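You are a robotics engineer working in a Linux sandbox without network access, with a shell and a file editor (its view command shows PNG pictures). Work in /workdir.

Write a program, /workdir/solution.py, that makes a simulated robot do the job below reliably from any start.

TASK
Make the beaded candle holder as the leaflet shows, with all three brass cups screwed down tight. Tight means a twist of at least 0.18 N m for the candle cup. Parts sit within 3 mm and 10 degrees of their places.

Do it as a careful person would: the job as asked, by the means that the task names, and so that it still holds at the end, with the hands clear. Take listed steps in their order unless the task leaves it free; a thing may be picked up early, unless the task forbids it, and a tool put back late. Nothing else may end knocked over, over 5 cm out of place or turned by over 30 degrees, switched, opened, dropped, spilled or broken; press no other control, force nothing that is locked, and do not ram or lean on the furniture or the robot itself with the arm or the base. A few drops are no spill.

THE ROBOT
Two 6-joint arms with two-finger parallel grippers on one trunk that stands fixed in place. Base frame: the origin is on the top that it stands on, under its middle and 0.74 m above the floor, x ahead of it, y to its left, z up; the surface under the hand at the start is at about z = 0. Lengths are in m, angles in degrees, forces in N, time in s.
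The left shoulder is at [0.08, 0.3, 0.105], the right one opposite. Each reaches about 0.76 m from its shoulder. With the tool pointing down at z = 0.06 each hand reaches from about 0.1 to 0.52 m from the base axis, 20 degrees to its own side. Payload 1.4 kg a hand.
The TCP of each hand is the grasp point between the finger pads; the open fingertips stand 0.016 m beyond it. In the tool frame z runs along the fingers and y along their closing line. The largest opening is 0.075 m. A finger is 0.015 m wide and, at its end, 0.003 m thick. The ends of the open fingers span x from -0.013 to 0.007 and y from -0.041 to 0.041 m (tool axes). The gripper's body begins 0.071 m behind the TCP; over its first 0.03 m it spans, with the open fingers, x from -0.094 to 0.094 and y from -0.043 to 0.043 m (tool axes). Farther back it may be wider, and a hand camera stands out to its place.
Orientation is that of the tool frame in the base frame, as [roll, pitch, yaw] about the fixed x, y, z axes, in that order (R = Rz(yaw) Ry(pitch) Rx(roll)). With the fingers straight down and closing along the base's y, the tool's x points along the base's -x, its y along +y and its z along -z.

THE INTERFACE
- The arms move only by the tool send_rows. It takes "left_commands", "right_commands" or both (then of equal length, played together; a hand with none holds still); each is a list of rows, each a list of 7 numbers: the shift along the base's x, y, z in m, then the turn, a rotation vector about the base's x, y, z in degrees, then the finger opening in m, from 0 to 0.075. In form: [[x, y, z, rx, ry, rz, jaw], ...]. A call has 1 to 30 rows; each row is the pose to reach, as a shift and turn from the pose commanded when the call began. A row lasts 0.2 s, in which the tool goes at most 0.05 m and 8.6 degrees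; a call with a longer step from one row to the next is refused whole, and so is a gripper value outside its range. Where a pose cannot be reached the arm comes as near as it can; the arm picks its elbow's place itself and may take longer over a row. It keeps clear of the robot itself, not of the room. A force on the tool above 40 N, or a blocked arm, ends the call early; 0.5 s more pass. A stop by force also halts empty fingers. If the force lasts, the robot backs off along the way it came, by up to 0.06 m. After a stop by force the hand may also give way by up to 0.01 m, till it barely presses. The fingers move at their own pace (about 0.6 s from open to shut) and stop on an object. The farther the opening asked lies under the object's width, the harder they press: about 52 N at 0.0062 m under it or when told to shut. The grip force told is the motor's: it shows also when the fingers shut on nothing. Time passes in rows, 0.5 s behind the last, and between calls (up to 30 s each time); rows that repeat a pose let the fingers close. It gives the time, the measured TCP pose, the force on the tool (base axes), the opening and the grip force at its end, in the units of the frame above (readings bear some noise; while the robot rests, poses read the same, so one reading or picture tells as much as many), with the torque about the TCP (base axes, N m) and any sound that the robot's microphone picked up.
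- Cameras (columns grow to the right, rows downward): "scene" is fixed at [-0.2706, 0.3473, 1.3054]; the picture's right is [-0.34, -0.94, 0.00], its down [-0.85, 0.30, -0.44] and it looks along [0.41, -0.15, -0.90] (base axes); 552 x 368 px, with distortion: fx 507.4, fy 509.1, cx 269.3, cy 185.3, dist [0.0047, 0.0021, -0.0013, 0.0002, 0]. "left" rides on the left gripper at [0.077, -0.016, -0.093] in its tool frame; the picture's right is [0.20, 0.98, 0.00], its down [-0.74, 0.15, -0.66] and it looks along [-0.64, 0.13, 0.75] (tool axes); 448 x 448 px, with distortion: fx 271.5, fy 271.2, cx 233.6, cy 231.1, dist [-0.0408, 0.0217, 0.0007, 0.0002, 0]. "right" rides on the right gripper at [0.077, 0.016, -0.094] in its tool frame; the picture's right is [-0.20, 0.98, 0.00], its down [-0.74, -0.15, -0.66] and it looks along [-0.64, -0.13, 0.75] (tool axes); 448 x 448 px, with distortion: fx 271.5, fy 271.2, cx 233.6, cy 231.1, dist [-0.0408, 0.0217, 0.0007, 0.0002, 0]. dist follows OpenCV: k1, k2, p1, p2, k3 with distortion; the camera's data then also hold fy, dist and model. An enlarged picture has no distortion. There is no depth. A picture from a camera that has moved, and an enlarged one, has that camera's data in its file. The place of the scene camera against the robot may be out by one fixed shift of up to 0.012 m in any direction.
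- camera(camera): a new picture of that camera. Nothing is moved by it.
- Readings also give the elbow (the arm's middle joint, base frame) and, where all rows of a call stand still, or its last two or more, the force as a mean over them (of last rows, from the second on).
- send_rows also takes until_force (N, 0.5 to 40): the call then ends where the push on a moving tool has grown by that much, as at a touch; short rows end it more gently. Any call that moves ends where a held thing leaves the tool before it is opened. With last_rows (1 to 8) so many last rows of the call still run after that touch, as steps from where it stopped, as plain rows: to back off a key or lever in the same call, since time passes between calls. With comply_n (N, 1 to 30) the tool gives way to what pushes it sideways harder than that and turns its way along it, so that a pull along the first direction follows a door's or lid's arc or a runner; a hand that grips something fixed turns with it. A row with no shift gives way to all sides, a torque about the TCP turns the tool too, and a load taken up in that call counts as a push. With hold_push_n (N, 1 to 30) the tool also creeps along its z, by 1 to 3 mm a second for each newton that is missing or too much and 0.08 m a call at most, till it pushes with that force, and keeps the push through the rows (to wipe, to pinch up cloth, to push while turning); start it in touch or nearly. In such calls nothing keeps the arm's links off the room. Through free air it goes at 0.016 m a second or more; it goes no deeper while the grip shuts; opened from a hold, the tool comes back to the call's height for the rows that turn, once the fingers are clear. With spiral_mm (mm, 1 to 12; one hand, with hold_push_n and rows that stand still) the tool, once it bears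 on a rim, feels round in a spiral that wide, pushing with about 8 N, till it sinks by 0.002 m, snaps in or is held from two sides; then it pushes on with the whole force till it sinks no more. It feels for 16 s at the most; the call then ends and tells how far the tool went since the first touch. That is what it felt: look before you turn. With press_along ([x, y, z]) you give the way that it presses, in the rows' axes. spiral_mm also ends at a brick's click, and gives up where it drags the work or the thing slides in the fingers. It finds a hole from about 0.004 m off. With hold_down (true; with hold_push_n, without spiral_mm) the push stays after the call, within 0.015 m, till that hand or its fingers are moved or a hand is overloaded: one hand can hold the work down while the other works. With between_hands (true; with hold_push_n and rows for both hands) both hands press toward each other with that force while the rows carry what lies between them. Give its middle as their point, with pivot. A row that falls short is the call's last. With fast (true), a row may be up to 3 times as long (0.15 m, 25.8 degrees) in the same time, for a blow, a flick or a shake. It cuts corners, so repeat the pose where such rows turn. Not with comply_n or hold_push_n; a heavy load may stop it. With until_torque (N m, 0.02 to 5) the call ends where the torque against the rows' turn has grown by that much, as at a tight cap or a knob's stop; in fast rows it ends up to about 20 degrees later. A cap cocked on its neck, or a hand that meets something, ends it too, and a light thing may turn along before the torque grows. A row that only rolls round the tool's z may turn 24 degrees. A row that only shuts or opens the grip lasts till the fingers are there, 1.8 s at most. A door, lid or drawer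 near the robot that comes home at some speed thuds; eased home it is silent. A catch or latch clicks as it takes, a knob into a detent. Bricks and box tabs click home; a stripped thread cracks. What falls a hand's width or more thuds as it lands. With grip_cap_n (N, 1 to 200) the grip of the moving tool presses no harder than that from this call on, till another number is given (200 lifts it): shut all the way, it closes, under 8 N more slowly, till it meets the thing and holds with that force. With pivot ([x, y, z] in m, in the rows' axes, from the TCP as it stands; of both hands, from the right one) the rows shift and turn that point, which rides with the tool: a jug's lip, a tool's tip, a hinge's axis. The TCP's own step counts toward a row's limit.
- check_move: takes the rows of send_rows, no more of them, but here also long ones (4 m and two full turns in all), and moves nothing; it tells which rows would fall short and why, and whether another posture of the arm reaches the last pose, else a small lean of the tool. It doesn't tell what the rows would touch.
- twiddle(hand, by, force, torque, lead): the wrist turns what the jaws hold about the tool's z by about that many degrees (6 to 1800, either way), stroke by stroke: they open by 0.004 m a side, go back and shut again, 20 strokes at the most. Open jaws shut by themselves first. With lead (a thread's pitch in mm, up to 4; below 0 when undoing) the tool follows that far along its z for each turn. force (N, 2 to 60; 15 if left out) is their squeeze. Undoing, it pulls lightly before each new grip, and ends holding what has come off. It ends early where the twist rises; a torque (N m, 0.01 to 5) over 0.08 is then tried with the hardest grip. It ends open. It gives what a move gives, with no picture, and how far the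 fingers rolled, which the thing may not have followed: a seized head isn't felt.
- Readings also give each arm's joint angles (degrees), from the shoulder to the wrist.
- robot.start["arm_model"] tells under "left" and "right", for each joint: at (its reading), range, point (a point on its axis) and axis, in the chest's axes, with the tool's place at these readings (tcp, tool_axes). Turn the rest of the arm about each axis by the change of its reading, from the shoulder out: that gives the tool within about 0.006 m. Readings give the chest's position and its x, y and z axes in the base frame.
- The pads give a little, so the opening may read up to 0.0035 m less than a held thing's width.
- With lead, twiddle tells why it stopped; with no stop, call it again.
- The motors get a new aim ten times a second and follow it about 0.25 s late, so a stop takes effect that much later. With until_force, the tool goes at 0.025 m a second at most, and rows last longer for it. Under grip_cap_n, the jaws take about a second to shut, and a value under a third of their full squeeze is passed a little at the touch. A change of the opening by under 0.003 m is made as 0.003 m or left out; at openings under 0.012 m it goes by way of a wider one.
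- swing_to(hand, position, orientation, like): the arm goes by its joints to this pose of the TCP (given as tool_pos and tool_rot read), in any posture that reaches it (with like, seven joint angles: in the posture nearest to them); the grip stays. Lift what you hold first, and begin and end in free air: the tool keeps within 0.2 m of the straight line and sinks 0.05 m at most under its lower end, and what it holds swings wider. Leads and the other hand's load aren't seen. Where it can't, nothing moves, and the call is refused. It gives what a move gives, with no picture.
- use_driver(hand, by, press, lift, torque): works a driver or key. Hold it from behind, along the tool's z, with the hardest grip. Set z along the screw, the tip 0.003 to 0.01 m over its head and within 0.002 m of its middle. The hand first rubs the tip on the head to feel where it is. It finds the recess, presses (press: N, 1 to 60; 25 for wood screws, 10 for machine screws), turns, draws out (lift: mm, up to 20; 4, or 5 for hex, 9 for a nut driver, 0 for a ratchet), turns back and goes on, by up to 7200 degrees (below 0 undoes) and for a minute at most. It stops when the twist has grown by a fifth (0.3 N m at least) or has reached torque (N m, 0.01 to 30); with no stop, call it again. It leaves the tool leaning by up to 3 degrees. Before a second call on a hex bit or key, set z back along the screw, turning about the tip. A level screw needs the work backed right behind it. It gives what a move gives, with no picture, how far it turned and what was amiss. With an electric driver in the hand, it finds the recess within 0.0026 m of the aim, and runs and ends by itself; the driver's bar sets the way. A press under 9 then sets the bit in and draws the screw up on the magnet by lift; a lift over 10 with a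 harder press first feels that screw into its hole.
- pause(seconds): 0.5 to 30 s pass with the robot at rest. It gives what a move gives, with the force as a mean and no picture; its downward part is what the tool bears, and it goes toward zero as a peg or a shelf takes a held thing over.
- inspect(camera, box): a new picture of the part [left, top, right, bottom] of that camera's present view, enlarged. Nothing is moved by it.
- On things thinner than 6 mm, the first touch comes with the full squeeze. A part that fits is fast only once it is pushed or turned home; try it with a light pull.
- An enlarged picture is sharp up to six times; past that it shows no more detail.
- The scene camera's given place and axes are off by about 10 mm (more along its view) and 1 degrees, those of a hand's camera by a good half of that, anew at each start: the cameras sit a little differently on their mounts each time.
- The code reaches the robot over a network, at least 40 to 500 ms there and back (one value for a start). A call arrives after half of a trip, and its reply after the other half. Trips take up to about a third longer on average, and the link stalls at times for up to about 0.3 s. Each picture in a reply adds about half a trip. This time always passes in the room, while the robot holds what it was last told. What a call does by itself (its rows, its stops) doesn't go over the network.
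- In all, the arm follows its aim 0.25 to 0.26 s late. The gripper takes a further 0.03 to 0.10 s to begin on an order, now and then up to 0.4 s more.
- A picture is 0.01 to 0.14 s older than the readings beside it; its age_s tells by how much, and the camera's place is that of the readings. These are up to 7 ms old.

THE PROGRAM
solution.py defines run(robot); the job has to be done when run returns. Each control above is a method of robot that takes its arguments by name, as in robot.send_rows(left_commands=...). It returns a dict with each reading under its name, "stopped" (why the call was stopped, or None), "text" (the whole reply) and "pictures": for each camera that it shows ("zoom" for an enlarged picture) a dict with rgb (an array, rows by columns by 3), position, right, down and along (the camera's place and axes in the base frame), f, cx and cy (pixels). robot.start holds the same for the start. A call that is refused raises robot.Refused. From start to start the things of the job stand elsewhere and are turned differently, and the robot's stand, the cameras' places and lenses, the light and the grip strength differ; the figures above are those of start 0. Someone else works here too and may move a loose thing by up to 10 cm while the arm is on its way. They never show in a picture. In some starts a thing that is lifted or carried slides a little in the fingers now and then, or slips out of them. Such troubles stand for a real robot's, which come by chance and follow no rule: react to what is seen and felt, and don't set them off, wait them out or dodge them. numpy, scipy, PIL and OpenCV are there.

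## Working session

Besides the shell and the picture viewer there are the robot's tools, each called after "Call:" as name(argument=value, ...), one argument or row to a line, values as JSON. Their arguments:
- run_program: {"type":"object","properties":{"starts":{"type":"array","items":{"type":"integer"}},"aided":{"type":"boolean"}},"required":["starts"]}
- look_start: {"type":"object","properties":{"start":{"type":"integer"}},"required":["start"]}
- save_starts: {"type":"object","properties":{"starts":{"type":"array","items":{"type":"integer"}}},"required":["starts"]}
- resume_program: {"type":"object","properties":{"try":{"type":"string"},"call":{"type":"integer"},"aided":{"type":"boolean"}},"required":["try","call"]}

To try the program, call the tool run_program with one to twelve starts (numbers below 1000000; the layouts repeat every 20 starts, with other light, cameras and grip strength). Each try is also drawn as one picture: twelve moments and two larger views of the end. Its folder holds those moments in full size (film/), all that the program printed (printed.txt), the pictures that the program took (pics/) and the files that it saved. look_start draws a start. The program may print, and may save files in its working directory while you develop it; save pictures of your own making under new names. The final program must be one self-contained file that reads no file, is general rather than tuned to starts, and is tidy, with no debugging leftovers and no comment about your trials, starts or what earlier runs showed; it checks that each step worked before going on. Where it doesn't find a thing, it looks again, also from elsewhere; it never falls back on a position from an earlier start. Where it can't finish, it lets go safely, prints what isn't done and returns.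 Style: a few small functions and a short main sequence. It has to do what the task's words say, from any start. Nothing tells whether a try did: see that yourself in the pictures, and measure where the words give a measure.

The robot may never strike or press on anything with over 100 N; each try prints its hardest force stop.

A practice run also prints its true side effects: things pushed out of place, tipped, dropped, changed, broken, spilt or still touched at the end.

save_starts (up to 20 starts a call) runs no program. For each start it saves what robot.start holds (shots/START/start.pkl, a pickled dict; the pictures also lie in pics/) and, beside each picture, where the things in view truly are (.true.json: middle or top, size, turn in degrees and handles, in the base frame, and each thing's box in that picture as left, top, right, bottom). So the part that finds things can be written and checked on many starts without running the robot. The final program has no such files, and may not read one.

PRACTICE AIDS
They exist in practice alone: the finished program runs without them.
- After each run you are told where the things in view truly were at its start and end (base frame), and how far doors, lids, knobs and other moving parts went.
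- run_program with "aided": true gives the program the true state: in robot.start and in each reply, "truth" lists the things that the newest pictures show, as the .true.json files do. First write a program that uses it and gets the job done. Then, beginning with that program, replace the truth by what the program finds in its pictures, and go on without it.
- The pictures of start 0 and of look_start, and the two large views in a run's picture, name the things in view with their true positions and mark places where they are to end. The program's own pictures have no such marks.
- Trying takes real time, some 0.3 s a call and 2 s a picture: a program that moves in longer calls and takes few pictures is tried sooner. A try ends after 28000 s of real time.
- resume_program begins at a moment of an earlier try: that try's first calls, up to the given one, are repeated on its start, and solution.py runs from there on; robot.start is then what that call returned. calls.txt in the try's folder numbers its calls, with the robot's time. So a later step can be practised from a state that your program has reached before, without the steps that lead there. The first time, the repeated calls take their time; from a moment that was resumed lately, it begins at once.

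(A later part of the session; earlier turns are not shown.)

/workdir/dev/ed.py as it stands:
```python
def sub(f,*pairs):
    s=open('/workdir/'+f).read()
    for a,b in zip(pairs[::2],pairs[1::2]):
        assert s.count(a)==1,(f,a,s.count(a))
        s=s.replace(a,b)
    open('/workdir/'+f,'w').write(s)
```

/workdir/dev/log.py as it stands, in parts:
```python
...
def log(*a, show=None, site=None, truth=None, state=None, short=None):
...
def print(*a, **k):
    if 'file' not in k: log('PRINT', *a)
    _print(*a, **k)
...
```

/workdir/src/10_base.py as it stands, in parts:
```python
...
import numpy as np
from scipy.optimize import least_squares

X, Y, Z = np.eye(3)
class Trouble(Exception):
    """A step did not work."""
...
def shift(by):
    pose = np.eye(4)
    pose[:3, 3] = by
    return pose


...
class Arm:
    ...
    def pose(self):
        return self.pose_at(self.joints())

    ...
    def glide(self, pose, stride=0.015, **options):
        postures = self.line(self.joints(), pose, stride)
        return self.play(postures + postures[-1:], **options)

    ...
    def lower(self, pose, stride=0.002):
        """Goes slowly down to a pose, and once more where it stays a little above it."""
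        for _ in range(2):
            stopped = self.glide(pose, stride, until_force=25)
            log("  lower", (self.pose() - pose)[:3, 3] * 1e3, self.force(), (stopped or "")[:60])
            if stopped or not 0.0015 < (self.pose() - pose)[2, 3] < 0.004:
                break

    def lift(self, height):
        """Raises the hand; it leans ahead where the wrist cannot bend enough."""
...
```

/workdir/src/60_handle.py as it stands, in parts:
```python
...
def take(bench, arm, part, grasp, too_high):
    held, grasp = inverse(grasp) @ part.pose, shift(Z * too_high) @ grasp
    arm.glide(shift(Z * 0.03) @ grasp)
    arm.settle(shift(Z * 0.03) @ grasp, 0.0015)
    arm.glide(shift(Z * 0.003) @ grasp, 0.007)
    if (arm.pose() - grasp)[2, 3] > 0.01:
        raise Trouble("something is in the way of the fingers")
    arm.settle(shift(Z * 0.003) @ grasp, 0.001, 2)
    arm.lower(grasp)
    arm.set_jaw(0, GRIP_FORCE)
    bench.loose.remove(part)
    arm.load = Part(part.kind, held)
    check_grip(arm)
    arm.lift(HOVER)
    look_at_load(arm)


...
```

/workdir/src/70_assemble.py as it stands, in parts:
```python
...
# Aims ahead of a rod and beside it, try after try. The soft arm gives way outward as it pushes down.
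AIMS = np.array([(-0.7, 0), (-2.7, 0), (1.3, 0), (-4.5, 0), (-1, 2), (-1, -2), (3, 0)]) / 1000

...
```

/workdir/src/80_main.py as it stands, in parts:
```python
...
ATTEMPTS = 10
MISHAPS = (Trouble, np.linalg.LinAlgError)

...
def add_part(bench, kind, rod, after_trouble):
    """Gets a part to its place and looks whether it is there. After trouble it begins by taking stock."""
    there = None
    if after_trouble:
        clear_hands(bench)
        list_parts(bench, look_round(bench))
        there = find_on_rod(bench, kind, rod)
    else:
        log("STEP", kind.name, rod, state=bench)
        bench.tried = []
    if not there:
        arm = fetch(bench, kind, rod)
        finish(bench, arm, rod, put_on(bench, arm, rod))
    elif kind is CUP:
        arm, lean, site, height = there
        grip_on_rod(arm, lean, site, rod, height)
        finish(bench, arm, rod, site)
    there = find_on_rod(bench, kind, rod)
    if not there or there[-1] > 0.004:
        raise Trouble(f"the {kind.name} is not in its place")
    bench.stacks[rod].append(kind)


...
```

```bash
cd /workdir; sed -n 1,160p src/20_calib.py
```

```text
# ---------------------------------------------------------------- the foot, and calibrating on it

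BOARD_TOP, FOOT_TOP = 0.012, 0.032
FOOT_HALF, FELT_HALF, BOARD_HALF = np.array([0.0375, 0.13]), np.array([0.127, 0.307]), np.array([0.13, 0.31])
RODS = np.array([[0, 0.09, 0.095], [0, 0, 0.116], [0, -0.09, 0.161]])  # tips: short, middle, long
ROD_RADIUS = 0.003
FINGERTIP = np.array([0.006, 0.00165, 0.015])  # the corner that is uppermost in the hand's picture
ERROR_SPREAD = np.array([1, 1, 1.5, 4, 1.5, 4, 0.02, 0.02, 0.01, 1, 1, 0.007, 0.007, 0.007, 0.6, 0.6, 0.6])


def level_pose(place):
    """Pose of something flat on the table, from its x, y and turn."""
    return shift([place[0], place[1], 0]) @ turn(Z * place[2])


def rectangle(half, height, spacing):
    """Points round a rectangle, their outward directions and their distance from the nearest corner."""
    points, outward = [], []
    for axis, side in itertools.product((0, 1), (-1, 1)):
        for along in np.arange(-half[1 - axis] + 0.006, half[1 - axis] - 0.005, spacing):
            points.append(np.roll([side * half[axis], along], axis).tolist() + [height])
            outward.append(side * np.eye(3)[axis])
    return np.array(points), np.array(outward)


def across(view, camera, points, along, toward):
    """Pixels of points on edges that run along given directions, and the edges' normals in the picture."""
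    pixels = view.project(points, camera)
    normals = unit(view.project(points + along * 1e-3, camera) - pixels)[:, ::-1] * [-1, 1]
    side = ((view.project(points + toward * 1e-3, camera) - pixels) * normals).sum(1)
    return pixels, normals * np.where(side < 0, -1, 1)[:, None]


def profile(image, pixels, normals, offsets):
    """An image's values at offsets along each normal."""
    return sample(image, pixels[:, None] + normals[:, None] * np.atleast_2d(offsets)[..., None])


def colour_step(view, pixels, normals, width=2.0):
    """How far along each normal the colour is halfway from one side's to the other's."""
    colours = profile(view.rgb, pixels, normals, np.linspace(-width, width, 17))
    before, after = colours[:, :3].mean(1, keepdims=True), colours[:, -3:].mean(1, keepdims=True)
    share = ((colours - before) * (after - before)).sum(2) / (((after - before) ** 2).sum(2) + 1e-6)
    return (0.5 - np.clip(share, -0.2, 1.2).mean(1)) * 2.125 * width


class Marks:
    """Points of a thing (in its own frame) and the lines in a picture on which they were found."""

    def __init__(self, view, points, pixels, normals, found):
        self.view, self.points, self.pixels, self.normals = view, points[found], pixels[found], normals[found]

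    def within(self, mask):
        return Marks(self.view, self.points, self.pixels, self.normals, sample(mask, self.pixels) > 0.99)

    def misfit(self, pose, camera):
        return ((self.view.project(apply(pose, self.points), camera) - self.pixels) * self.normals).sum(1)


def best_offsets(score, offsets, least):
    best = score.argmax(1)
    return offsets[best, None], (score.max(1) > least) & (best > 0) & (best < len(offsets) - 1)


def felt_marks(view, pose, points, to_felt, reach):
    """Finds where the green felt begins along the given edges."""
    to_felt = to_felt @ pose[:3, :3].T
    pixels, normals = across(view, view.camera(), apply(pose, points), np.cross(Z, to_felt), to_felt)
    offsets, green = np.arange(-reach, reach + 0.1, 0.25), tint(view, GREEN)
    rise = profile(green, pixels, normals, offsets + 1.5) - profile(green, pixels, normals, offsets - 1.5)
    offset, found = best_offsets(rise * (profile(green, pixels, normals, offsets + 3) > 0.05), offsets, 0.04)
    pixels = pixels + normals * offset
    pixels += normals * colour_step(view, pixels, normals)[:, None]
    return Marks(view, points, pixels, normals, found & (sample(view.open_sight(), pixels) > 0.99))


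def foot_marks(view, pose, reach):
    points, outward = rectangle(FOOT_HALF, FOOT_TOP - 0.0005, 0.006)
    facing = ((apply(inverse(pose), view.camera()[:3, 3]) - points) * outward).sum(1) > 0
    points[facing] += Z * (BOARD_TOP + 0.002 - FOOT_TOP) - outward[facing] * 0.0008
    return felt_marks(view, pose, points, outward, reach)


def board_marks(view, pose, reach):
    points, outward = rectangle(FELT_HALF, BOARD_TOP, 0.015)
    return felt_marks(view, pose, points, -outward, reach)


def rod_marks(view, pose, reach, covered=(FOOT_TOP,) * 3):
    """Finds the middle of the rods above the heights up to which they are covered."""
    points = np.array([[x, y, z] for (x, y, tip), low in zip(RODS, covered)
                       for z in np.arange(tip - 0.002, min(low + 0.002, tip - 0.003), -0.003)])
    world, camera = apply(pose, points), view.camera()
    pixels, normals = across(view, camera, world, Z, camera[:3, 0])
    half = np.linalg.norm(view.project(world + unit(np.cross(Z, world - camera[:3, 3])) * ROD_RADIUS) - pixels, axis=1)
    half, offsets, yellow = half[:, None], np.arange(-reach, reach + 0.1, 0.25), tint(view, YELLOW)
    sides = [profile(yellow, pixels, normals * s, s * offsets + half - 1.2)
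             - profile(yellow, pixels, normals * s, s * offsets + half + 1.2) for s in (-1, 1)]
    offset, found = best_offsets(sides[0] + sides[1] - abs(sides[0] - sides[1]) / 2, offsets, 0.25)
    pixels = pixels + normals * offset
    pixels += normals * sum(colour_step(view, pixels + s * normals * half, normals, 1.6) for s in (-1, 1))[:, None] / 2
    return Marks(view, points, pixels, normals, found & (sample(view.open_sight(), pixels) > 0.99))


CELL = 0.002
PLAN = np.stack(np.meshgrid(np.arange(0.04, 0.66, CELL), np.arange(-0.4, 0.72, CELL), indexing="ij"), -1)


def from_above(views, heights, rate, sight=lambda view: view.open_sight(0.008)):
    """A plan of the table: the mean of what rate makes of each picture, near pictures counting most."""
    points, total, count = np.dstack([PLAN, heights + np.zeros(PLAN.shape[:2])]), 0, 0.05
    for view in views:
        pixels = view.project(points)
        weight = (sample(sight(view), pixels) > 0.99) * 0.1 / ((points - view.camera()[:3, 3]) ** 2).sum(-1)
        total, count = total + weight[..., None] * np.atleast_3d(sample(rate(view), pixels)), count + weight[..., None]
    return np.float32(total / count)


def best_place(plan, pattern, turns, near=None, within=0.05):
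    """The score and the x, y and turn at which a plan is highest in the first zone of a pattern
    and lowest in the others."""
    grid, best = np.stack(np.meshgrid(*[np.arange(-130, 131) * CELL] * 2, indexing="ij"), -1), (0, None)
    for angle in turns:
        high, *lows = (zone / zone.sum() for zone in pattern(grid @ turn(Z * angle)[:2, :2]))
        score = cv2.filter2D(plan, -1, np.float32(high - np.mean(lows, axis=0)), borderType=cv2.BORDER_CONSTANT)
        if near is not None:
            score *= np.linalg.norm(PLAN - near[:2], axis=-1) < within
        cell = np.unravel_index(score.argmax(), score.shape)
        best = max(best, (score[cell], np.array([*PLAN[cell], angle])), key=lambda entry: entry[0])
    return best


def spot_foot(views, turns=range(-12, 13, 3), near=None, within=0.05):
    """Rough place of the foot: a gap of its size in the felt."""
    def pattern(grid):
        outside = beyond(grid, FOOT_HALF)
        return (outside > 0.004) & (outside < 0.03), outside < 0

    felt = from_above(views, (BOARD_TOP + FOOT_TOP) / 2, lambda view: np.clip(tint(view, GREEN) / 0.04 - 1.3, -1, 1))
    score, place = best_place(felt, pattern, turns, near, within)
    return place if score > 0.9 else None


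def fingertip_marks(arm):
    """Opens the fingers in steps and finds their tips as what is darker than in the other pictures."""
    views = []
    for jaw in (0.016, 0.038, 0.06):
        arm.set_jaw(jaw)
        views.append(arm.close_up(Z * 0.012, 0.11))
    return fingertips_in(views)


def fingertips_in(views):
    greys = [blur(view.rgb.mean(2), 0.8) for view in views]
    behind, found = np.max(greys, axis=0), []
    for view, grey in zip(views, greys):
        dark = cv2.morphologyEx(np.uint8(grey < 0.78 * behind), cv2.MORPH_OPEN, np.ones((3, 3)))
        points = (FINGERTIP + Y * view.opening / 2) * [[1, -1, 1], [1, 1, 1]]
```

```bash
cd /workdir; grep -n "in the way" runs/030_start*/log.txt; echo; sed -n 1,60p runs/030_start8/log.txt | cut -c1-200
```

```text
runs/030_start21/log.txt:24:108 PRINT Trouble: something is in the way of the fingers
runs/030_start8/log.txt:55:200 PRINT Trouble: something is in the way of the fingers
runs/030_start8/log.txt:67:268 PRINT Trouble: something is in the way of the fingers
runs/030_start8/log.txt:80:337 PRINT Trouble: something is in the way of the fingers
runs/030_start8/log.txt:92:404 PRINT Trouble: something is in the way of the fingers

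68 calibrated 25 6 3777 0.32
68 STEP large bead 0
71   find large bead [-3.8 -1.4 2.9] 0.25 0.84
71 pick large bead left [316.2 532.6 16.5] 52.20 2.86 25.19 4.93
76   lower [-0.3 -0.5 0.9] [1.4 0.4 -0.4] 
79   load [-1.9 -0.5 8.1] [-1.9 -0.5 1.1] 0.61 0.80 0.0357
82   load [-1.6 -0.8 8.0] [0.3 -0.3 -0.1] 0.68 0.85 0.0357
82   site [2.1 0.0 1.0] [-0.1 -0.1 -0.3] 113 97 0.25
86   site [1.9 -0.1 1.0] [-0.2 -0.3 -0.2] 224 188 0.31
87   load [-1.4 -0.9 7.8] [0.2 -0.1 -0.2] 0.0598 0.87 0.0357
87   est [1.8 -0.2 8.5] [-0.2 -0.3 7.5] [0.2 -0.3 7.5] [0.2 -0.3 7.5] -5.51 TRUE [0.0 0.0 6.5] 0 98.00 foot [305.0 185.0 -90.0]
89   aligned [-0.9 -0.5 4.7] TRUE [-1.0 0.0 3.5] 0 98.00 foot [305.0 185.0 -90.0]
90   push [-0.5 -0.5 -8.5] 1.47 [0.8 -0.2 0.5] TRUE [-1.0 0.0 -9.5] 1 98.00 foot [305.0 185.0 -90.0]
91   load [-1.5 -0.9 7.7] [-0.1 -0.0 -0.1] 0.0978 0.89 0.0357
91   bottom [-0.4 -0.5 -8.4] TRUE [-1.0 0.0 -9.5] 1 98.00 foot [305.0 185.0 -90.0]
91   slide 52.66 52.66
92   lower [0.4 0.2 1.0] [1.1 0.1 1.2] 
97   site [1.9 0.5 0.9] [-0.1 -0.2 0.1] 103 81 0.25
98   find large bead [-1.3 -0.1 0.9] 0.0372 0.77
98 SEEN large bead 0 [-1.3 -0.1 0.9]
98 STEP large bead 1
101   find large bead [-2.0 -8.0 15.8] 53.65 0.15
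101 PRINT Trouble: the large bead is not where it was
150   foot [304.5 188.3 0.0] 0.34 [308.0 186.0 0.3]
150   site [-3.4 2.1 -0.1] [-0.1 -0.3 -0.1] 1361 952 0.45
150   foot [305.0 188.0 0.0] 0.22
153   site [0.9 -0.2 1.5] [0.0 -0.2 0.3] 283 236 0.19
154   find large bead [2.5 14.1 -5.1] 20.67 0.19
156   site [0.4 -0.4 1.6] [-0.2 0.1 0.3] 244 202 0.21
157   find large bead [11.3 -10.1 -16.3] 27.90 0.24
159   site [0.9 -0.3 1.6] [-0.0 -0.2 0.1] 233 211 0.18
160   find large bead [3.7 14.6 9.7] 29.63 0.16
164   find large bead [-6.4 -0.5 6.0] 0.45 0.87
164 pick large bead left [439.6 -152.5 16.6] 52.20 5.93 35.44 9.72
171   lower [0.5 0.8 1.4] [2.5 -2.0 1.0] 
174   load [-0.2 -1.2 8.2] [-0.2 -1.2 1.2] 0.51 0.85 0.0365
177   load [0.7 -1.1 8.0] [0.8 0.1 -0.2] 0.97 0.79 0.0365
177   site [0.8 0.0 2.2] [-0.0 -0.2 0.3] 239 220 0.23
180   site [0.9 -0.1 1.9] [-0.0 -0.2 0.3] 467 417 0.26
181   load [1.0 -0.8 8.1] [0.3 0.3 0.1] 0.27 0.80 0.0365
181   est [-0.0 1.7 9.7] [-0.6 1.6 7.5] [-0.7 1.7 7.8] [-0.7 1.7 7.8] -25.16 TRUE [-1.0 2.0 7.5] 1 -12.00 foot [305.0 185.0 -90.0]
183   aligned [-1.2 0.2 3.9] TRUE [-2.0 0.0 4.5] 1 -12.00 foot [305.0 185.0 -90.0]
184   push [-0.6 0.1 -8.8] 1.14 [1.1 -0.4 0.1] TRUE [-1.0 0.0 -9.5] 1 -12.00 foot [305.0 185.0 -90.0]
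185   load [1.0 -0.8 8.1] [0.0 -0.0 -0.0] 0.47 0.81 0.0365
185   bottom [-0.5 0.1 -8.9] TRUE [-1.0 0.0 -9.5] 1 -12.00 foot [305.0 185.0 -90.0]
185   slide 74.01 74.01
186   lower [1.5 -0.1 2.3] [0.0 -0.2 1.3] 
187   lower [1.7 -0.5 -0.3] [-0.8 -0.1 -0.2] 
192   site [0.6 0.0 1.4] [-0.0 -0.2 0.3] 272 223 0.23
193   find large bead [-0.0 -0.2 0.2] 0.12 0.77
193 SEEN large bead 1 [-0.0 -0.2 0.2]
193 STEP large bead 2
197   find large bead [-12.9 -6.9 2.3] 0.52 0.85
197 pick large bead right [531.1 -2.9 16.6] 52.20 2.22 39.51 25.44
200 PRINT Trouble: something is in the way of the fingers
249   foot [305.0 188.0 0.0] 0.22 [308.0 186.0 0.2]
249   site [-3.3 2.0 0.2] [-0.1 -0.2 0.0] 1764 1318 0.39
249   foot [304.9 187.9 0.0] 0.25
252   site [0.4 -0.1 1.1] [-0.0 -0.1 -0.2] 178 153 0.23
253   find large bead [3.3 -10.3 -3.1] 26.80 0.27
```

```bash
cd /workdir; ls runs/030_start8 | head -20; sed -n 185,205p runs/030_start8/calls.txt | cut -c1-330; echo; sed -n 98,112p runs/030_start21/calls.txt | cut -c1-330
```

```text
calls.txt
film
film.png
fit_0071.jpg
fit_0071.pkl
fit_0079.jpg
fit_0079.pkl
fit_0082.jpg
fit_0082.pkl
fit_0087.jpg
fit_0087.pkl
fit_0091.jpg
fit_0091.pkl
fit_0098.jpg
fit_0098.pkl
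fit_0101.jpg
fit_0101.pkl
fit_0154.jpg
fit_0154.pkl
fit_0157.jpg
185 344.5 s inspect
186 349.9 s send_rows
187 351.1 s send_rows
188 353.0 s send_rows
189 356.3 s send_rows
190 358.4 s send_rows
191 360.3 s send_rows
192 360.7 s camera
193 361.3 s inspect
194 364.1 s send_rows
195 368.4 s send_rows
196 373.2 s send_rows
197 373.6 s inspect
198 376.4 s send_rows
199 377.7 s send_rows
200 379.6 s send_rows
201 380.9 s send_rows
202 383.0 s send_rows
203 387.9 s send_rows
204 389.4 s send_rows
205 391.5 s send_rows

98 175.7 s send_rows
99 176.0 s camera
100 176.5 s inspect
101 179.1 s send_rows
102 182.9 s send_rows
103 186.7 s send_rows
104 186.9 s inspect
105 189.3 s send_rows
106 190.5 s send_rows
107 191.7 s send_rows
108 193.5 s send_rows
109 194.6 s send_rows
110 196.8 s send_rows
111 200.6 s send_rows
112 202.0 s send_rows
```

```bash
cd /workdir; sed -n 60,110p runs/030_start8/log.txt | cut -c1-200; echo; sed -n 15,45p runs/030_start21/log.txt | cut -c1-200; ls runs/030_start8/pics | head -30; cat runs/030_start8/printed.txt | head -20
```

```text
253   find large bead [3.3 -10.3 -3.1] 26.80 0.27
255   site [1.1 0.0 1.5] [0.0 0.0 0.3] 225 200 0.24
256   find large bead [2.6 12.8 -1.4] 21.76 0.21
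258   site [0.4 0.1 2.1] [-0.0 -0.2 0.2] 70 69 0.0698
259   find large bead [-5.1 -5.9 -6.5] 29.79 0.29
264   find large bead [-15.1 -7.0 2.3] 0.58 0.84
264 pick large bead right [530.9 -3.0 16.6] 52.20 2.18 39.47 27.98
268 PRINT Trouble: something is in the way of the fingers
317   foot [304.9 187.9 0.0] 0.25 [308.0 186.0 0.3]
317   site [-3.3 2.0 0.2] [-0.2 -0.2 -0.0] 1762 1356 0.38
317   foot [304.9 187.8 0.0] 0.24
320   site [0.5 -0.2 1.1] [0.0 -0.0 -0.2] 178 154 0.17
321   find large bead [4.8 -9.8 -3.4] 21.94 0.28
323   site [1.0 -0.1 1.3] [-0.0 -0.0 0.2] 219 191 0.22
324   find large bead [0.1 -15.8 -9.6] 42.26 0.24
326   site [0.5 0.1 2.1] [-0.0 -0.3 0.1] 70 69 0.0665
327   find large bead [-7.8 -1.1 -1.5] 27.49 0.29
332   find large bead [-12.9 -6.8 1.9] 0.59 0.84
335   find large bead [-0.5 1.6 2.5] 0.24 0.84
335 pick large bead right [530.6 -1.2 16.5] 52.20 2.54 39.62 2.42
337 PRINT Trouble: something is in the way of the fingers
386   foot [304.9 187.8 0.0] 0.24 [308.0 186.0 0.2]
386   site [-3.6 1.8 0.5] [-0.1 -0.3 0.1] 1759 1337 0.40
386   foot [304.7 187.7 0.0] 0.32
389   site [0.6 -0.1 0.9] [0.0 -0.0 -0.3] 177 151 0.21
390   find large bead [-0.4 -7.6 1.4] 26.17 0.27
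392   site [1.1 0.1 1.5] [-0.0 -0.0 0.1] 228 197 0.25
393   find large bead [0.8 -14.8 -6.3] 30.42 0.22
395   site [0.6 0.0 1.9] [-0.0 -0.2 0.0] 68 67 0.0910
396   find large bead [-9.6 -12.8 -13.7] 33.72 0.24
401   find large bead [-13.3 -4.6 2.1] 0.66 0.84
401 pick large bead right [530.7 -2.6 16.6] 52.20 1.96 39.41 27.94
404 PRINT Trouble: something is in the way of the fingers
453   foot [304.7 187.7 0.0] 0.32 [308.0 186.0 0.3]
453   site [-3.6 1.9 0.6] [-0.1 -0.2 0.0] 1762 1380 0.36
453   foot [304.6 187.8 0.0] 0.33
456   site [0.7 0.1 1.3] [0.0 -0.0 -0.3] 182 160 0.22
457   find large bead [6.4 -12.0 -6.3] 25.97 0.30
459   site [1.3 0.0 1.3] [-0.0 0.0 0.1] 213 187 0.26
460   find large bead [2.0 2.4 -7.5] 21.11 0.22
462   site [0.6 0.1 2.0] [0.0 -0.2 0.0] 69 66 0.0756
463   find large bead [-5.2 -6.1 -7.2] 30.22 0.30
468   find large bead [-14.7 -7.7 2.1] 0.16 0.86
471   find large bead [-1.0 2.5 2.3] 0.28 0.86
471 pick large bead right [530.3 -1.1 16.5] 52.20 2.32 39.99 2.44
476   lower [-0.6 0.5 -1.8] [3.3 2.9 0.6] 
479   load [-2.0 0.4 6.1] [-2.0 0.4 -0.9] 0.45 0.80 0.0357
482   load [-1.9 0.5 5.6] [0.1 0.1 -0.5] 0.31 0.84 0.0357
482   site [-1.9 -0.5 2.6] [-0.4 0.3 -0.1] 291 215 0.43
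486   site [-1.6 -0.4 2.8] [-0.5 0.5 -0.1] 594 445 0.42
487   load [-1.8 0.7 5.9] [0.1 0.2 0.4] 0.31 0.83 0.0357

93   bottom [-0.1 -0.3 -7.4] TRUE [0.0 0.0 -7.5] 1 57.00 foot [355.0 135.0 -90.0]
93   slide 53.71 53.71
94   lower [-0.1 0.9 -0.7] [0.9 -0.2 1.8] 
99   site [0.9 -0.8 1.2] [-0.0 -0.0 -0.2] 106 93 0.30
100   find large bead [-0.5 0.2 0.5] 0.0705 0.76
100 SEEN large bead 0 [-0.5 0.2 0.5]
100 STEP large bead 1
104   find large bead [-6.2 -0.7 2.3] 0.56 0.89
104 pick large bead right [461.8 -110.7 28.6] 52.20 2.22 29.53 4.64
108 PRINT Trouble: something is in the way of the fingers
157   foot [350.1 140.6 0.0] 0.48 [352.0 138.0 0.5]
157   site [-1.8 2.3 0.2] [-0.0 0.0 -0.2] 1098 892 0.32
157   foot [350.1 140.2 0.0] 0.23
161   site [0.4 0.7 2.4] [-0.0 0.1 0.1] 224 194 0.23
162   find large bead [13.5 -5.7 5.3] 31.28 0.20
164   site [0.8 0.6 1.1] [0.3 -0.1 0.2] 191 146 0.44
165   find large bead [10.8 -1.6 -9.1] 17.68 0.22
167   site [1.4 0.7 2.8] [-0.0 0.2 -0.3] 219 192 0.23
168   find large bead [-12.3 11.4 -1.9] 35.90 0.28
174   find large bead [-4.7 0.0 4.8] 0.17 0.88
174 pick large bead left [463.3 -110.0 28.5] 52.20 4.82 35.17 4.71
179   lower [-0.3 0.7 -0.3] [2.6 -1.4 0.1] 
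182   load [-0.9 0.0 7.4] [-0.9 0.0 0.4] 0.30 0.86 0.0354
186   load [-1.1 -0.2 7.1] [-0.1 -0.3 -0.3] 0.91 0.78 0.0354
186   site [1.0 -0.0 1.8] [-0.1 -0.0 0.1] 218 200 0.18
190   site [0.4 -0.2 1.9] [-0.1 0.0 0.0] 392 284 0.51
191   load [-0.8 -0.3 6.9] [0.2 -0.1 -0.2] 0.68 0.81 0.0354
191   est [-1.2 1.7 7.1] [-2.1 1.5 5.3] [-1.6 1.8 5.2] [-1.6 1.8 5.2] -28.65 TRUE [-2.0 2.0 5.5] 1 116.00 foot [355.0 135.0 -90.0]
195   aligned [-0.9 0.9 2.4] TRUE [-1.0 1.0 2.5] 0 116.00 foot [355.0 135.0 -90.0]
196   push [-0.7 1.3 -8.1] 1.88 [1.1 -1.4 1.5] TRUE [-1.0 1.0 -8.5] 1 116.00 foot [355.0 135.0 -90.0]
197   load [-1.3 -0.3 7.6] [-0.4 0.0 0.7] 0.26 0.84 0.0354
000_left.json
000_left.png
000_right.json
000_right.png
000_scene.json
000_scene.png
008_left.json
008_left.png
010_left.json
010_left.png
013_left.json
013_left.png
015_left.json
015_left.png
018_left.json
018_left.png
020_left.json
020_left.png
023_left.json
023_left.png
025_left.json
025_left.png
028_left.json
028_left.png
030_zoom.json
030_zoom.png
033_zoom.json
033_zoom.png
035_zoom.json
035_zoom.png
Trouble: the large bead is not where it was
Trouble: something is in the way of the fingers
Trouble: something is in the way of the fingers
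Trouble: something is in the way of the fingers
Trouble: something is in the way of the fingers
```

```bash
cd /workdir; cat > solution.py <<'EOF'
def run(robot):
    print(robot.start["text"])
    for k in range(3):
        r = robot.send_rows(right_commands=[[0,0,-0.003,0,0,0,0.0522]]*3)
        print(r["right_tool_pos"], r["right_wrist_force"], r["stopped"])
EOF
```

```text
(no output)
```

Call:
resume_program(
  try="030_start21",
  call=108,
  aided=true,
)

```text
start 21: the program ran to its end; ended at 198 s after 3 calls; force stops 0; side effects: none; picture: runs/031_start21/film.png
truly, at the start (base frame, m): large bead middle [0.464, -0.117, 0.029], turned 96.0 degrees; small bead middle [0.298, 0.412, 0.023], turned -131.0 degrees; large bead middle [0.334, 0.325, 0.029], turned 81.0 degrees; disc bead middle [0.201, -0.06, 0.008], turned -71.0 degrees; round bead middle [0.209, 0.301, 0.013], turned -44.0 degrees; large bead middle [0.525, -0.112, 0.017], turned 2.0 degrees; round bead middle [0.18, -0.17, 0.013], turned 54.0 degrees; disc bead middle [0.434, 0.409, 0.02], turned 71.0 degrees; small bead middle [0.349, -0.162, 0.023], turned -117.0 degrees; candle cup middle [0.462, 0.325, 0.03], turned 100.0 degrees; candle cup middle [0.442, -0.011, 0.03], turned -155.0 degrees; candle cup middle [0.23, 0.052, 0.03], turned -38.0 degrees; slate foot middle [0.355, 0.135, 0.086], turned -90.0 degrees; candle board middle [0.355, 0.135, 0.006], turned -90.0 degrees; candle holder leaflet middle [0.617, 0.144, 0.133], turned -93.0 degrees; care kit leaflet middle [0.464, -0.565, 0.133], turned -90.0 degrees
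truly, at the end (base frame, m): large bead middle [0.464, -0.117, 0.029], turned 96.0 degrees; small bead middle [0.298, 0.412, 0.023], turned -131.0 degrees; large bead middle [0.355, 0.225, 0.049], turned 57.0 degrees; disc bead middle [0.201, -0.06, 0.008], turned -71.0 degrees; round bead middle [0.209, 0.301, 0.013], turned -44.0 degrees; large bead middle [0.525, -0.112, 0.017], turned 2.0 degrees; round bead middle [0.18, -0.17, 0.013], turned 54.0 degrees; disc bead middle [0.434, 0.409, 0.02], turned 71.0 degrees; small bead middle [0.349, -0.162, 0.023], turned -117.0 degrees; candle cup middle [0.462, 0.325, 0.03], turned 100.0 degrees; candle cup middle [0.442, -0.011, 0.03], turned -155.0 degrees; candle cup middle [0.23, 0.052, 0.03], turned -38.0 degrees; slate foot middle [0.355, 0.135, 0.086], turned -90.0 degrees; candle board middle [0.355, 0.135, 0.006], turned -90.0 degrees; candle holder leaflet middle [0.617, 0.144, 0.133], turned -93.0 degrees
time_s: 193.5
left_tool_pos: [0.1598, 0.4752, 0.2386]
left_tool_rot: [179.8, 22.4, -119.7]
left_wrist_force: [1.1, 0.1, 1.0]
left_moment: [-0.04, -0.01, 0.05]
left_opening: 0.0603
left_grasp_force: 0.1
left_joint angles: [-60.2, -19.7, 0.0, 94.1, 83.2, 90.2, 0.0]
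left_elbow: [0.026, 0.2401, 0.3541]
right_tool_pos: [0.4632, -0.1139, 0.0475]
right_tool_rot: [-178.8, 31.7, -148.8]
right_wrist_force: [-0.3, 0.1, 0.5]
right_moment: [-0.05, 0.01, -0.01]
right_opening: 0.0528
right_grasp_force: 0.2
right_joint angles: [24.5, 21.1, 0.0, 100.3, 27.0, 87.7, -5.7]
right_elbow: [0.1649, -0.2519, 0.3512]
right joints allow a turn about the tool's z of: [120.0, -110.0]
chest position: [-0.0001, 0.0001, 0.1049]
chest axes: [[1.0, 0.0, 0.0], [0.0, 1.0, 0.0], [0.0, 0.0, 1.0]]
[0.4629, -0.1138, 0.0435] [1.2, 0.9, 1.3] None
[0.4632, -0.1137, 0.04] [-0.1, 0.6, 1.2] None
[0.4635, -0.1136, 0.0375] [-0.2, -0.2, 1.1] None
```

```bash
cd /workdir/dev; cat t31.py; python t31.py 030 2>&1 | tail -40; cat ed.py
```

```text
import sys,glob,re,numpy as np
vec=lambda s:np.array([float(x) for x in s.split()])
rows=[]
for d in sorted(sum((glob.glob(f'/workdir/runs/{a}*') for a in sys.argv[1:]),[])):
    for l in open(d+'/log.txt'):
        w=l.split()
        if len(w)<2: continue
        if w[1]=='STEP': kind=w[3] if w[2]=='candle' else w[2];rod=int(w[-1])
        if w[1]=='pick': hand=w[4]
        V=[vec(x) for x in re.findall(r'\[(.*?)\]',l)] if w[1] in('est','aligned','push','bottom') else []
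        if w[1]=='est':
            h=np.radians(float(l.split('TRUE')[0].split()[-1]));M=np.array([[np.cos(h),np.sin(h),0],[-np.sin(h),np.cos(h),0],[0,0,1]])
        if w[1]=='aligned' and len(V)>1: cur=[d.split('start')[1],w[0],kind,rod,hand,M@V[0],M@V[1],[]];rows.append(cur)
        if w[1]=='push' and len(V)>2: cur[-1].append((M@V[0],M@V[2],float(l.split(']')[1].split()[0])))
for r in sorted(rows,key=lambda r:r[6][0]):
    if len(r[7])>1 or abs(r[6][:2]).max()>1.7: print(*r[:5],'est',r[5].round(1),'true',r[6].round(1),*['-> %s %s p%.0f'%(p[0].round(1),p[1].round(1),p[2]) for p in r[7]])
ok=[r for r in rows if len(r[7])==1]
print(len(rows),len(ok),'drift',np.mean([r[7][0][0]-r[5] for r in ok],0),'pressed',np.percentile([r[7][0][2] for r in ok],[10,50,90]))
18 523 cup 1 left est [-1.2 -0.3  3.8] true [-2.2 -0.2  5. ] -> [-0.1 -0.6 -5.2] [-0.9 -0.5 -4. ] p3
20 221 large 2 right est [-0.5  0.   3.1] true [-2.2 -0.2  4.5] -> [ 0.4 -0.  -8.9] [-0.8 -0.5 -7.5] p1
20 342 round 2 right est [-2.5 -0.4  2.7] true [-2.2 -0.2  3. ] -> [-0.6 -0.6 -7.6] [-1.4  0.3 -7. ] p2
26 436 small 2 left est [-0.5  0.2  5.9] true [-2.2 -0.2  6.5] -> [  1.3   0.7 -10. ] [-1.4  0.3 -9.5] p0
12 520 cup 1 left est [-0.3  0.1  5.6] true [-2.1 -0.7  7. ] -> [ 1.3  0.3 -6.1] [-0.7 -0.7 -5. ] p2
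10 324 disc 2 left est [-1.1  0.4  5.5] true [-2.1  0.9  7. ] -> [  0.4   0.5 -11.3] [-0.6  0.8 -9. ] p-1
15 325 disc 2 right est [-0.6  0.7  4. ] true [-2.  1.  4.] -> [ 0.5  0.1 -9.2] [-0.6  0.8 -9. ] p1
15 388 small 2 right est [-1.2 -0.2  3.4] true [-2.   1.   4.5] -> [  0.4   0.1 -10.6] [ -0.6   0.8 -10.5] p-1
19 191 small 0 left est [-1.5 -0.3  3.8] true [-2.  -0.1  4.5] -> [-0.4 -0.2 -8.1] [-1.  -0.1 -7.5] p2
19 470 cup 0 left est [-0.6  0.5  4.6] true [-2.  -0.1  6. ] -> [ 2.   0.  -6.2] [ 0.  0. -5.] p2
16 260 small 0 left est [-1.6  0.1  3.1] true [-2.  -0.2  3.5] -> [ 0.3  0.4 -7.5] [-1.  -0.1 -6.5] p2
26 190 small 0 left est [-0.3 -0.1  4.4] true [-2.   0.2  4.5] -> [ 0.4  0.2 -8.6] [-0.9  1.1 -8.5] p1
26 467 cup 0 left est [-1.1 -0.1  5. ] true [-2.   0.2  6. ] -> [ 2.  -0.1 -6.1] [ 0.  0. -5.] p2
21 259 small 0 left est [-1.1  0.2  3.8] true [-1.9 -0.5  4.5] -> [-0.1  0.9 -7.1] [-1.2  0.7 -6.5] p3
17 246 small 0 left est [-1.1 -0.6  4.4] true [-1.9 -0.5  5.5] -> [ 0.7  0.6 -7.5] [-1.2  0.7 -6.5] p2
26 121 large 1 left est [-0.5 -0.9  4.2] true [-1.9 -0.5  4.5] -> [-0.  -0.2 -8.7] [-1.  -0.2 -8.5] p1
26 222 disc 1 left est [-0.2 -1.   4. ] true [-1.9 -0.5  5. ] -> [ 0.9 -0.7 -9.2] [-1.  -0.2 -8. ] p1
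26 283 round 1 left est [-0.5 -0.3  3.5] true [-1.9 -0.5  5. ] -> [ 0.3 -0.2 -8.8] [-1.  -0.2 -8. ] p1
11 210 small 0 left est [-0.9 -0.5  6. ] true [-1.9 -0.5  6.5] -> [-2.1 -0.4 -1.6] [-2.9 -0.8 -0.5] p8 -> [  0.2  -0.4 -19.2] [ -1.   -0.3 -18.5] p-1
11 444 cup 0 left est [-0.8 -0.2  4.7] true [-1.9 -0.5  6. ] -> [ 1.4  0.8 -5.9] [ 0.  0. -5.] p2
19 223 disc 1 left est [-0.7 -0.3  5.3] true [-1.9 -0.7  5. ] -> [ 0.8 -0.2 -7.3] [ 0.  0. -7.] p3
19 587 cup 1 left est [-0.5  0.   3.5] true [-1.9 -0.7  4. ] -> [ 2.   0.1 -6. ] [ 0.  0. -5.] p2
8 183 large 1 left est [-1.2 -0.3  3.9] true [-1.8 -0.9  4.5] -> [-0.6 -0.2 -8.8] [-0.9 -0.4 -9.5] p1
15 193 small 0 left est [-0.4  0.   6.1] true [-1.8 -0.9  6.5] -> [ 0.3  0.1 -9.6] [-1.3  0.4 -9.5] p0
21 290 disc 1 left est [-0.4 -0.2  4.1] true [-1.8 -1.   5. ] -> [ 0.1  0.3 -6.6] [-0.9 -0.5 -6. ] p3
21 619 cup 1 left est [-1.  -0.3  4.8] true [-1.8 -1.   6. ] -> [ 1.  -0.  -6.3] [-0.9 -0.5 -5. ] p2
17 590 cup 1 left est [-1.4  0.4  2.8] true [-1.8 -1.   4. ] -> [ 0.3  0.5 -4.6] [ 0.  0. -4.] p3
18 310 disc 2 right est [-1.6 -1.3  4.2] true [-1.5 -1.3  5. ] -> [-0.  -0.6 -5.5] [-0.7 -0.7 -4. ] p4 -> [-0.1 -0.1 -9.5] [-0.7 -0.7 -8. ] p5
16 228 large 2 left est [-2.4 -0.2  4.4] true [-1.4  0.1  2.5] -> [ 2.1 -0.  -6.3] [ 3.6  0.4 -7.5] p4 -> [ 1.9  1.  -8.7] [ 3.6  0.4 -9.5] p5
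18 635 cup 2 left est [-1.2  0.3  3.1] true [-1.3  1.5  3. ] -> [ 0.8 -0.4 -2.3] [ 0.  0. -2.] p6 -> [ 0.5 -0.4 -5.4] [-0.7 -0.7 -5. ] p8
10 711 cup 2 left est [-0.9  0.4  3.1] true [-1.3  1.5  3. ] -> [-0.1  0.2 -2.5] [-0.6  0.8 -2. ] p5 -> [ 0.9 -0.1 -5.7] [-0.8 -0.6 -5. ] p8
15 628 cup 1 right est [-0.  -0.1  4.6] true [-0.9 -0.5  5. ] -> [ 0.7  0.  -2.4] [ 0.5 -0.9 -2. ] p6 -> [ 1.6 -0.2 -5.9] [ 0.  0. -5.] p8
12 655 cup 2 left est [-0.6 -1.4  3.7] true [-0.6 -0.8  3. ] -> [ 0.4 -0.9 -1.9] [-0.6 -0.8 -2. ] p6 -> [ 0.1 -1.3 -4.3] [-0.6 -0.8 -4. ] p10
19 439 small 2 left est [ 0.3 -0.1  4.7] true [-0.2 -1.4  5.5] -> [-0.3  0.2 -6.1] [-0.8 -0.6 -5.5] p4 -> [  0.3   0.5 -13.7] [ -0.2  -1.4 -13.5] p0
20 762 cup 2 right est [-0.5  0.   7. ] true [0. 0. 7.] -> [-0.   0.4 -1.6] [ 0.3  1.4 -2. ] p6 -> [-0.3  0.5 -2.5] [-0.5  0.8 -2. ] p12
8 488 large 2 right est [-1.  -0.6  3.1] true [0.  0.  3.5] -> [ 0.1 -1.  -5.9] [ 0.5 -0.8 -4.5] p4 -> [ -0.8  -0.6 -10.5] [-0.3 -1.4 -9.5] p4
21 736 cup 2 right est [-0.5 -0.2  4.2] true [ 1.4 -0.1  4. ] -> [-1.4 -0.  -1.9] [ 0.6 -0.8 -2. ] p6 -> [-1.1  0.4 -5.7] [ 0.  0. -5.] p8
16 212 large 2 left est [-0.9  0.   3.5] true [ 2.2  0.5 -0.5] -> [ 2.6 -0.8  1.5] [ 5.6 -0.5 -1.5] p11 -> [ 4.  -0.8  0.6] [ 5.6 -0.5 -2.5] p22
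18 123 large 1 right est [ 1.  -0.2  6.3] true [2.2 0.3 5.5] -> [  0.2  -0.3 -13.8] [  0.8   0.6 -14.5] p-4
162 144 drift [  0.77700484   0.05683336 -13.4       ] pressed [-1.577  1.025  2.784]
def sub(f,*pairs):
    s=open('/workdir/'+f).read()
    for a,b in zip(pairs[::2],pairs[1::2]):
        assert s.count(a)==1,(f,a,s.count(a))
        s=s.replace(a,b)
    open('/workdir/'+f,'w').write(s)
```

```bash
cd /workdir; grep -h "SEEN" runs/030_start*/log.txt | awk '{print $3,$4,$5,$NF}' | tr -d ']' | sort -k4 -n -r | head -20; echo; grep -h "PRINT" runs/030_start*/log.txt | cut -d' ' -f3- | sort | uniq -c | sort -rn; grep -h END runs/030_start*/log.txt
```

```text
round bead 2 3.9
round bead 2 1.3
large bead 0 1.3
candle cup 2 1.3
round bead 2 1.2
round bead 2 1.1
large bead 0 1.1
round bead 2 0.9
large bead 0 0.9
round bead 2 0.8
large bead 0 0.8
large bead 0 0.8
small bead 2 0.7
round bead 1 0.7
large bead 0 0.7
candle cup 2 0.7
candle cup 2 0.7
candle cup 2 0.7
small bead 2 0.6
small bead 0 0.6

      5 Trouble: something is in the way of the fingers
      4 Trouble: the large bead is not where it was
      2 Trouble: the candle cup is not in the fingers
      1 Trouble: the small bead is not where it was
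      1 Trouble: the disc bead is not where it was
819 END 1607.00
802 END 1578.80
755 END 1457.40
892 END 1830.40
816 END 1765.10
809 END 1597.10
753 END 1408.20
808 END 1685.10
895 END 1622.20
852 END 1751.50
809 END 1510.40
1136 END 2382.80
```

```bash
cd /workdir/dev; python - <<'EOF'
from ed import sub
sub('src/60_handle.py',
'''    arm.glide(shift(Z * 0.003) @ grasp, 0.007)
    if (arm.pose() - grasp)[2, 3] > 0.01:
        raise Trouble("something is in the way of the fingers")
''',
'''    for _ in range(2):
        arm.glide(shift(Z * 0.003) @ grasp, 0.007)
        if (arm.pose() - grasp)[2, 3] < 0.01:
            break
    else:
        raise Trouble("something is in the way of the fingers")
''')
sub('src/70_assemble.py',
'AIMS = np.array([(-0.7, 0), (-2.7, 0), (1.3, 0), (-4.5, 0), (-1, 2), (-1, -2), (3, 0)]) / 1000',
'AIMS = np.array([(-0.3, 0), (1.5, 0), (-2.3, 0), (-0.5, 2), (-0.5, -2), (-4.3, 0), (3.3, 0)]) / 1000')
sub('src/80_main.py',
'if not there or there[-1] > 0.004:', 'if not there or kind is CUP and there[-1] > 0.003:',
'MISHAPS = (Trouble, np.linalg.LinAlgError)', 'MISHAPS = (Trouble, ValueError, cv2.error)  # the last two come of pictures or poses that make no sense')
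sub('src/10_base.py', 'from scipy.optimize import least_squares\n', '')
EOF
grep -n least_squares ../src/*.py
cat > strip.py <<'EOF'
"""src/*.py without the log(...) statements -> /workdir/solution.py"""
import ast, glob, re, sys
text = ''.join(open(f).read() for f in sorted(glob.glob('/workdir/src/*.py')))
lines, drop = text.split('\n'), set()
for node in ast.walk(ast.parse(text)):
    if isinstance(node, ast.Expr) and isinstance(node.value, ast.Call) and getattr(node.value.func, 'id', '') == 'log':
        drop |= set(range(node.lineno - 1, node.end_lineno))
text = '\n'.join(l for n, l in enumerate(lines) if n not in drop)
tree = ast.parse(text)
open(sys.argv[1] if sys.argv[1:] else '/workdir/solution.py', 'w').write(text)
print(len(text.split('\n')), 'lines')
for n, l in enumerate(text.split('\n')):
    if len(l) > 120: print('long', n + 1, len(l), l.strip()[:70])
names = re.findall(r'[A-Za-z_]\w*', text)
for node in ast.walk(tree):
    if isinstance(node, (ast.FunctionDef, ast.ClassDef)) and names.count(node.name) < 2 and node.name[:2] != '__': print('unused', node.name)
    if isinstance(node, ast.FunctionDef):
        loads = {x.id for x in ast.walk(node) if isinstance(x, ast.Name) and isinstance(x.ctx, ast.Load)}
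        stores = {x.id for x in ast.walk(node) if isinstance(x, ast.Name) and isinstance(x.ctx, ast.Store)} | {a.arg for a in node.args.args}
        if stores - loads - {'_', 'self'}: print('unused in', node.name, stores - loads - {'_', 'self'})
        if node.end_lineno - node.lineno > 24: print('big', node.name, node.end_lineno - node.lineno + 1)
    if isinstance(node, ast.Attribute) and isinstance(node.ctx, ast.Store) and names.count(node.attr) < 2: print('unused attr', node.attr)
for node in tree.body:
    if isinstance(node, ast.Assign):
        for x in ast.walk(node):
            if isinstance(x, ast.Name) and isinstance(x.ctx, ast.Store) and names.count(x.id) < 2: print('unused const', x.id)
import builtins
defined = {x.id for x in ast.walk(tree) if isinstance(x, ast.Name) and isinstance(x.ctx, ast.Store)} | {x.name for x in ast.walk(tree) if isinstance(x, (ast.FunctionDef, ast.ClassDef, ast.ExceptHandler))} | {x.arg for x in ast.walk(tree) if isinstance(x, ast.arg)} | set(dir(builtins)) | {'np', 'cv2', 'itertools'}
print('undefined', {x.id for x in ast.walk(tree) if isinstance(x, ast.Name)} - defined)
EOF
python strip.py
```

```text
1699 lines
long 865 121 to_own_arm = (np.linalg.norm(centres[:len(hand), None] - upper[:, :3],
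long 1211 127 for height in (kind.height / 2 + OVER_TIP + 0.005, low)], hand, [rod])
long 1246 125 for (grasps, worth), lean, arm in itertools.product(((square_grasps, 1
big calibrate 27
unused tilt_of
big free_way 28
unused on_level
undefined set()
```

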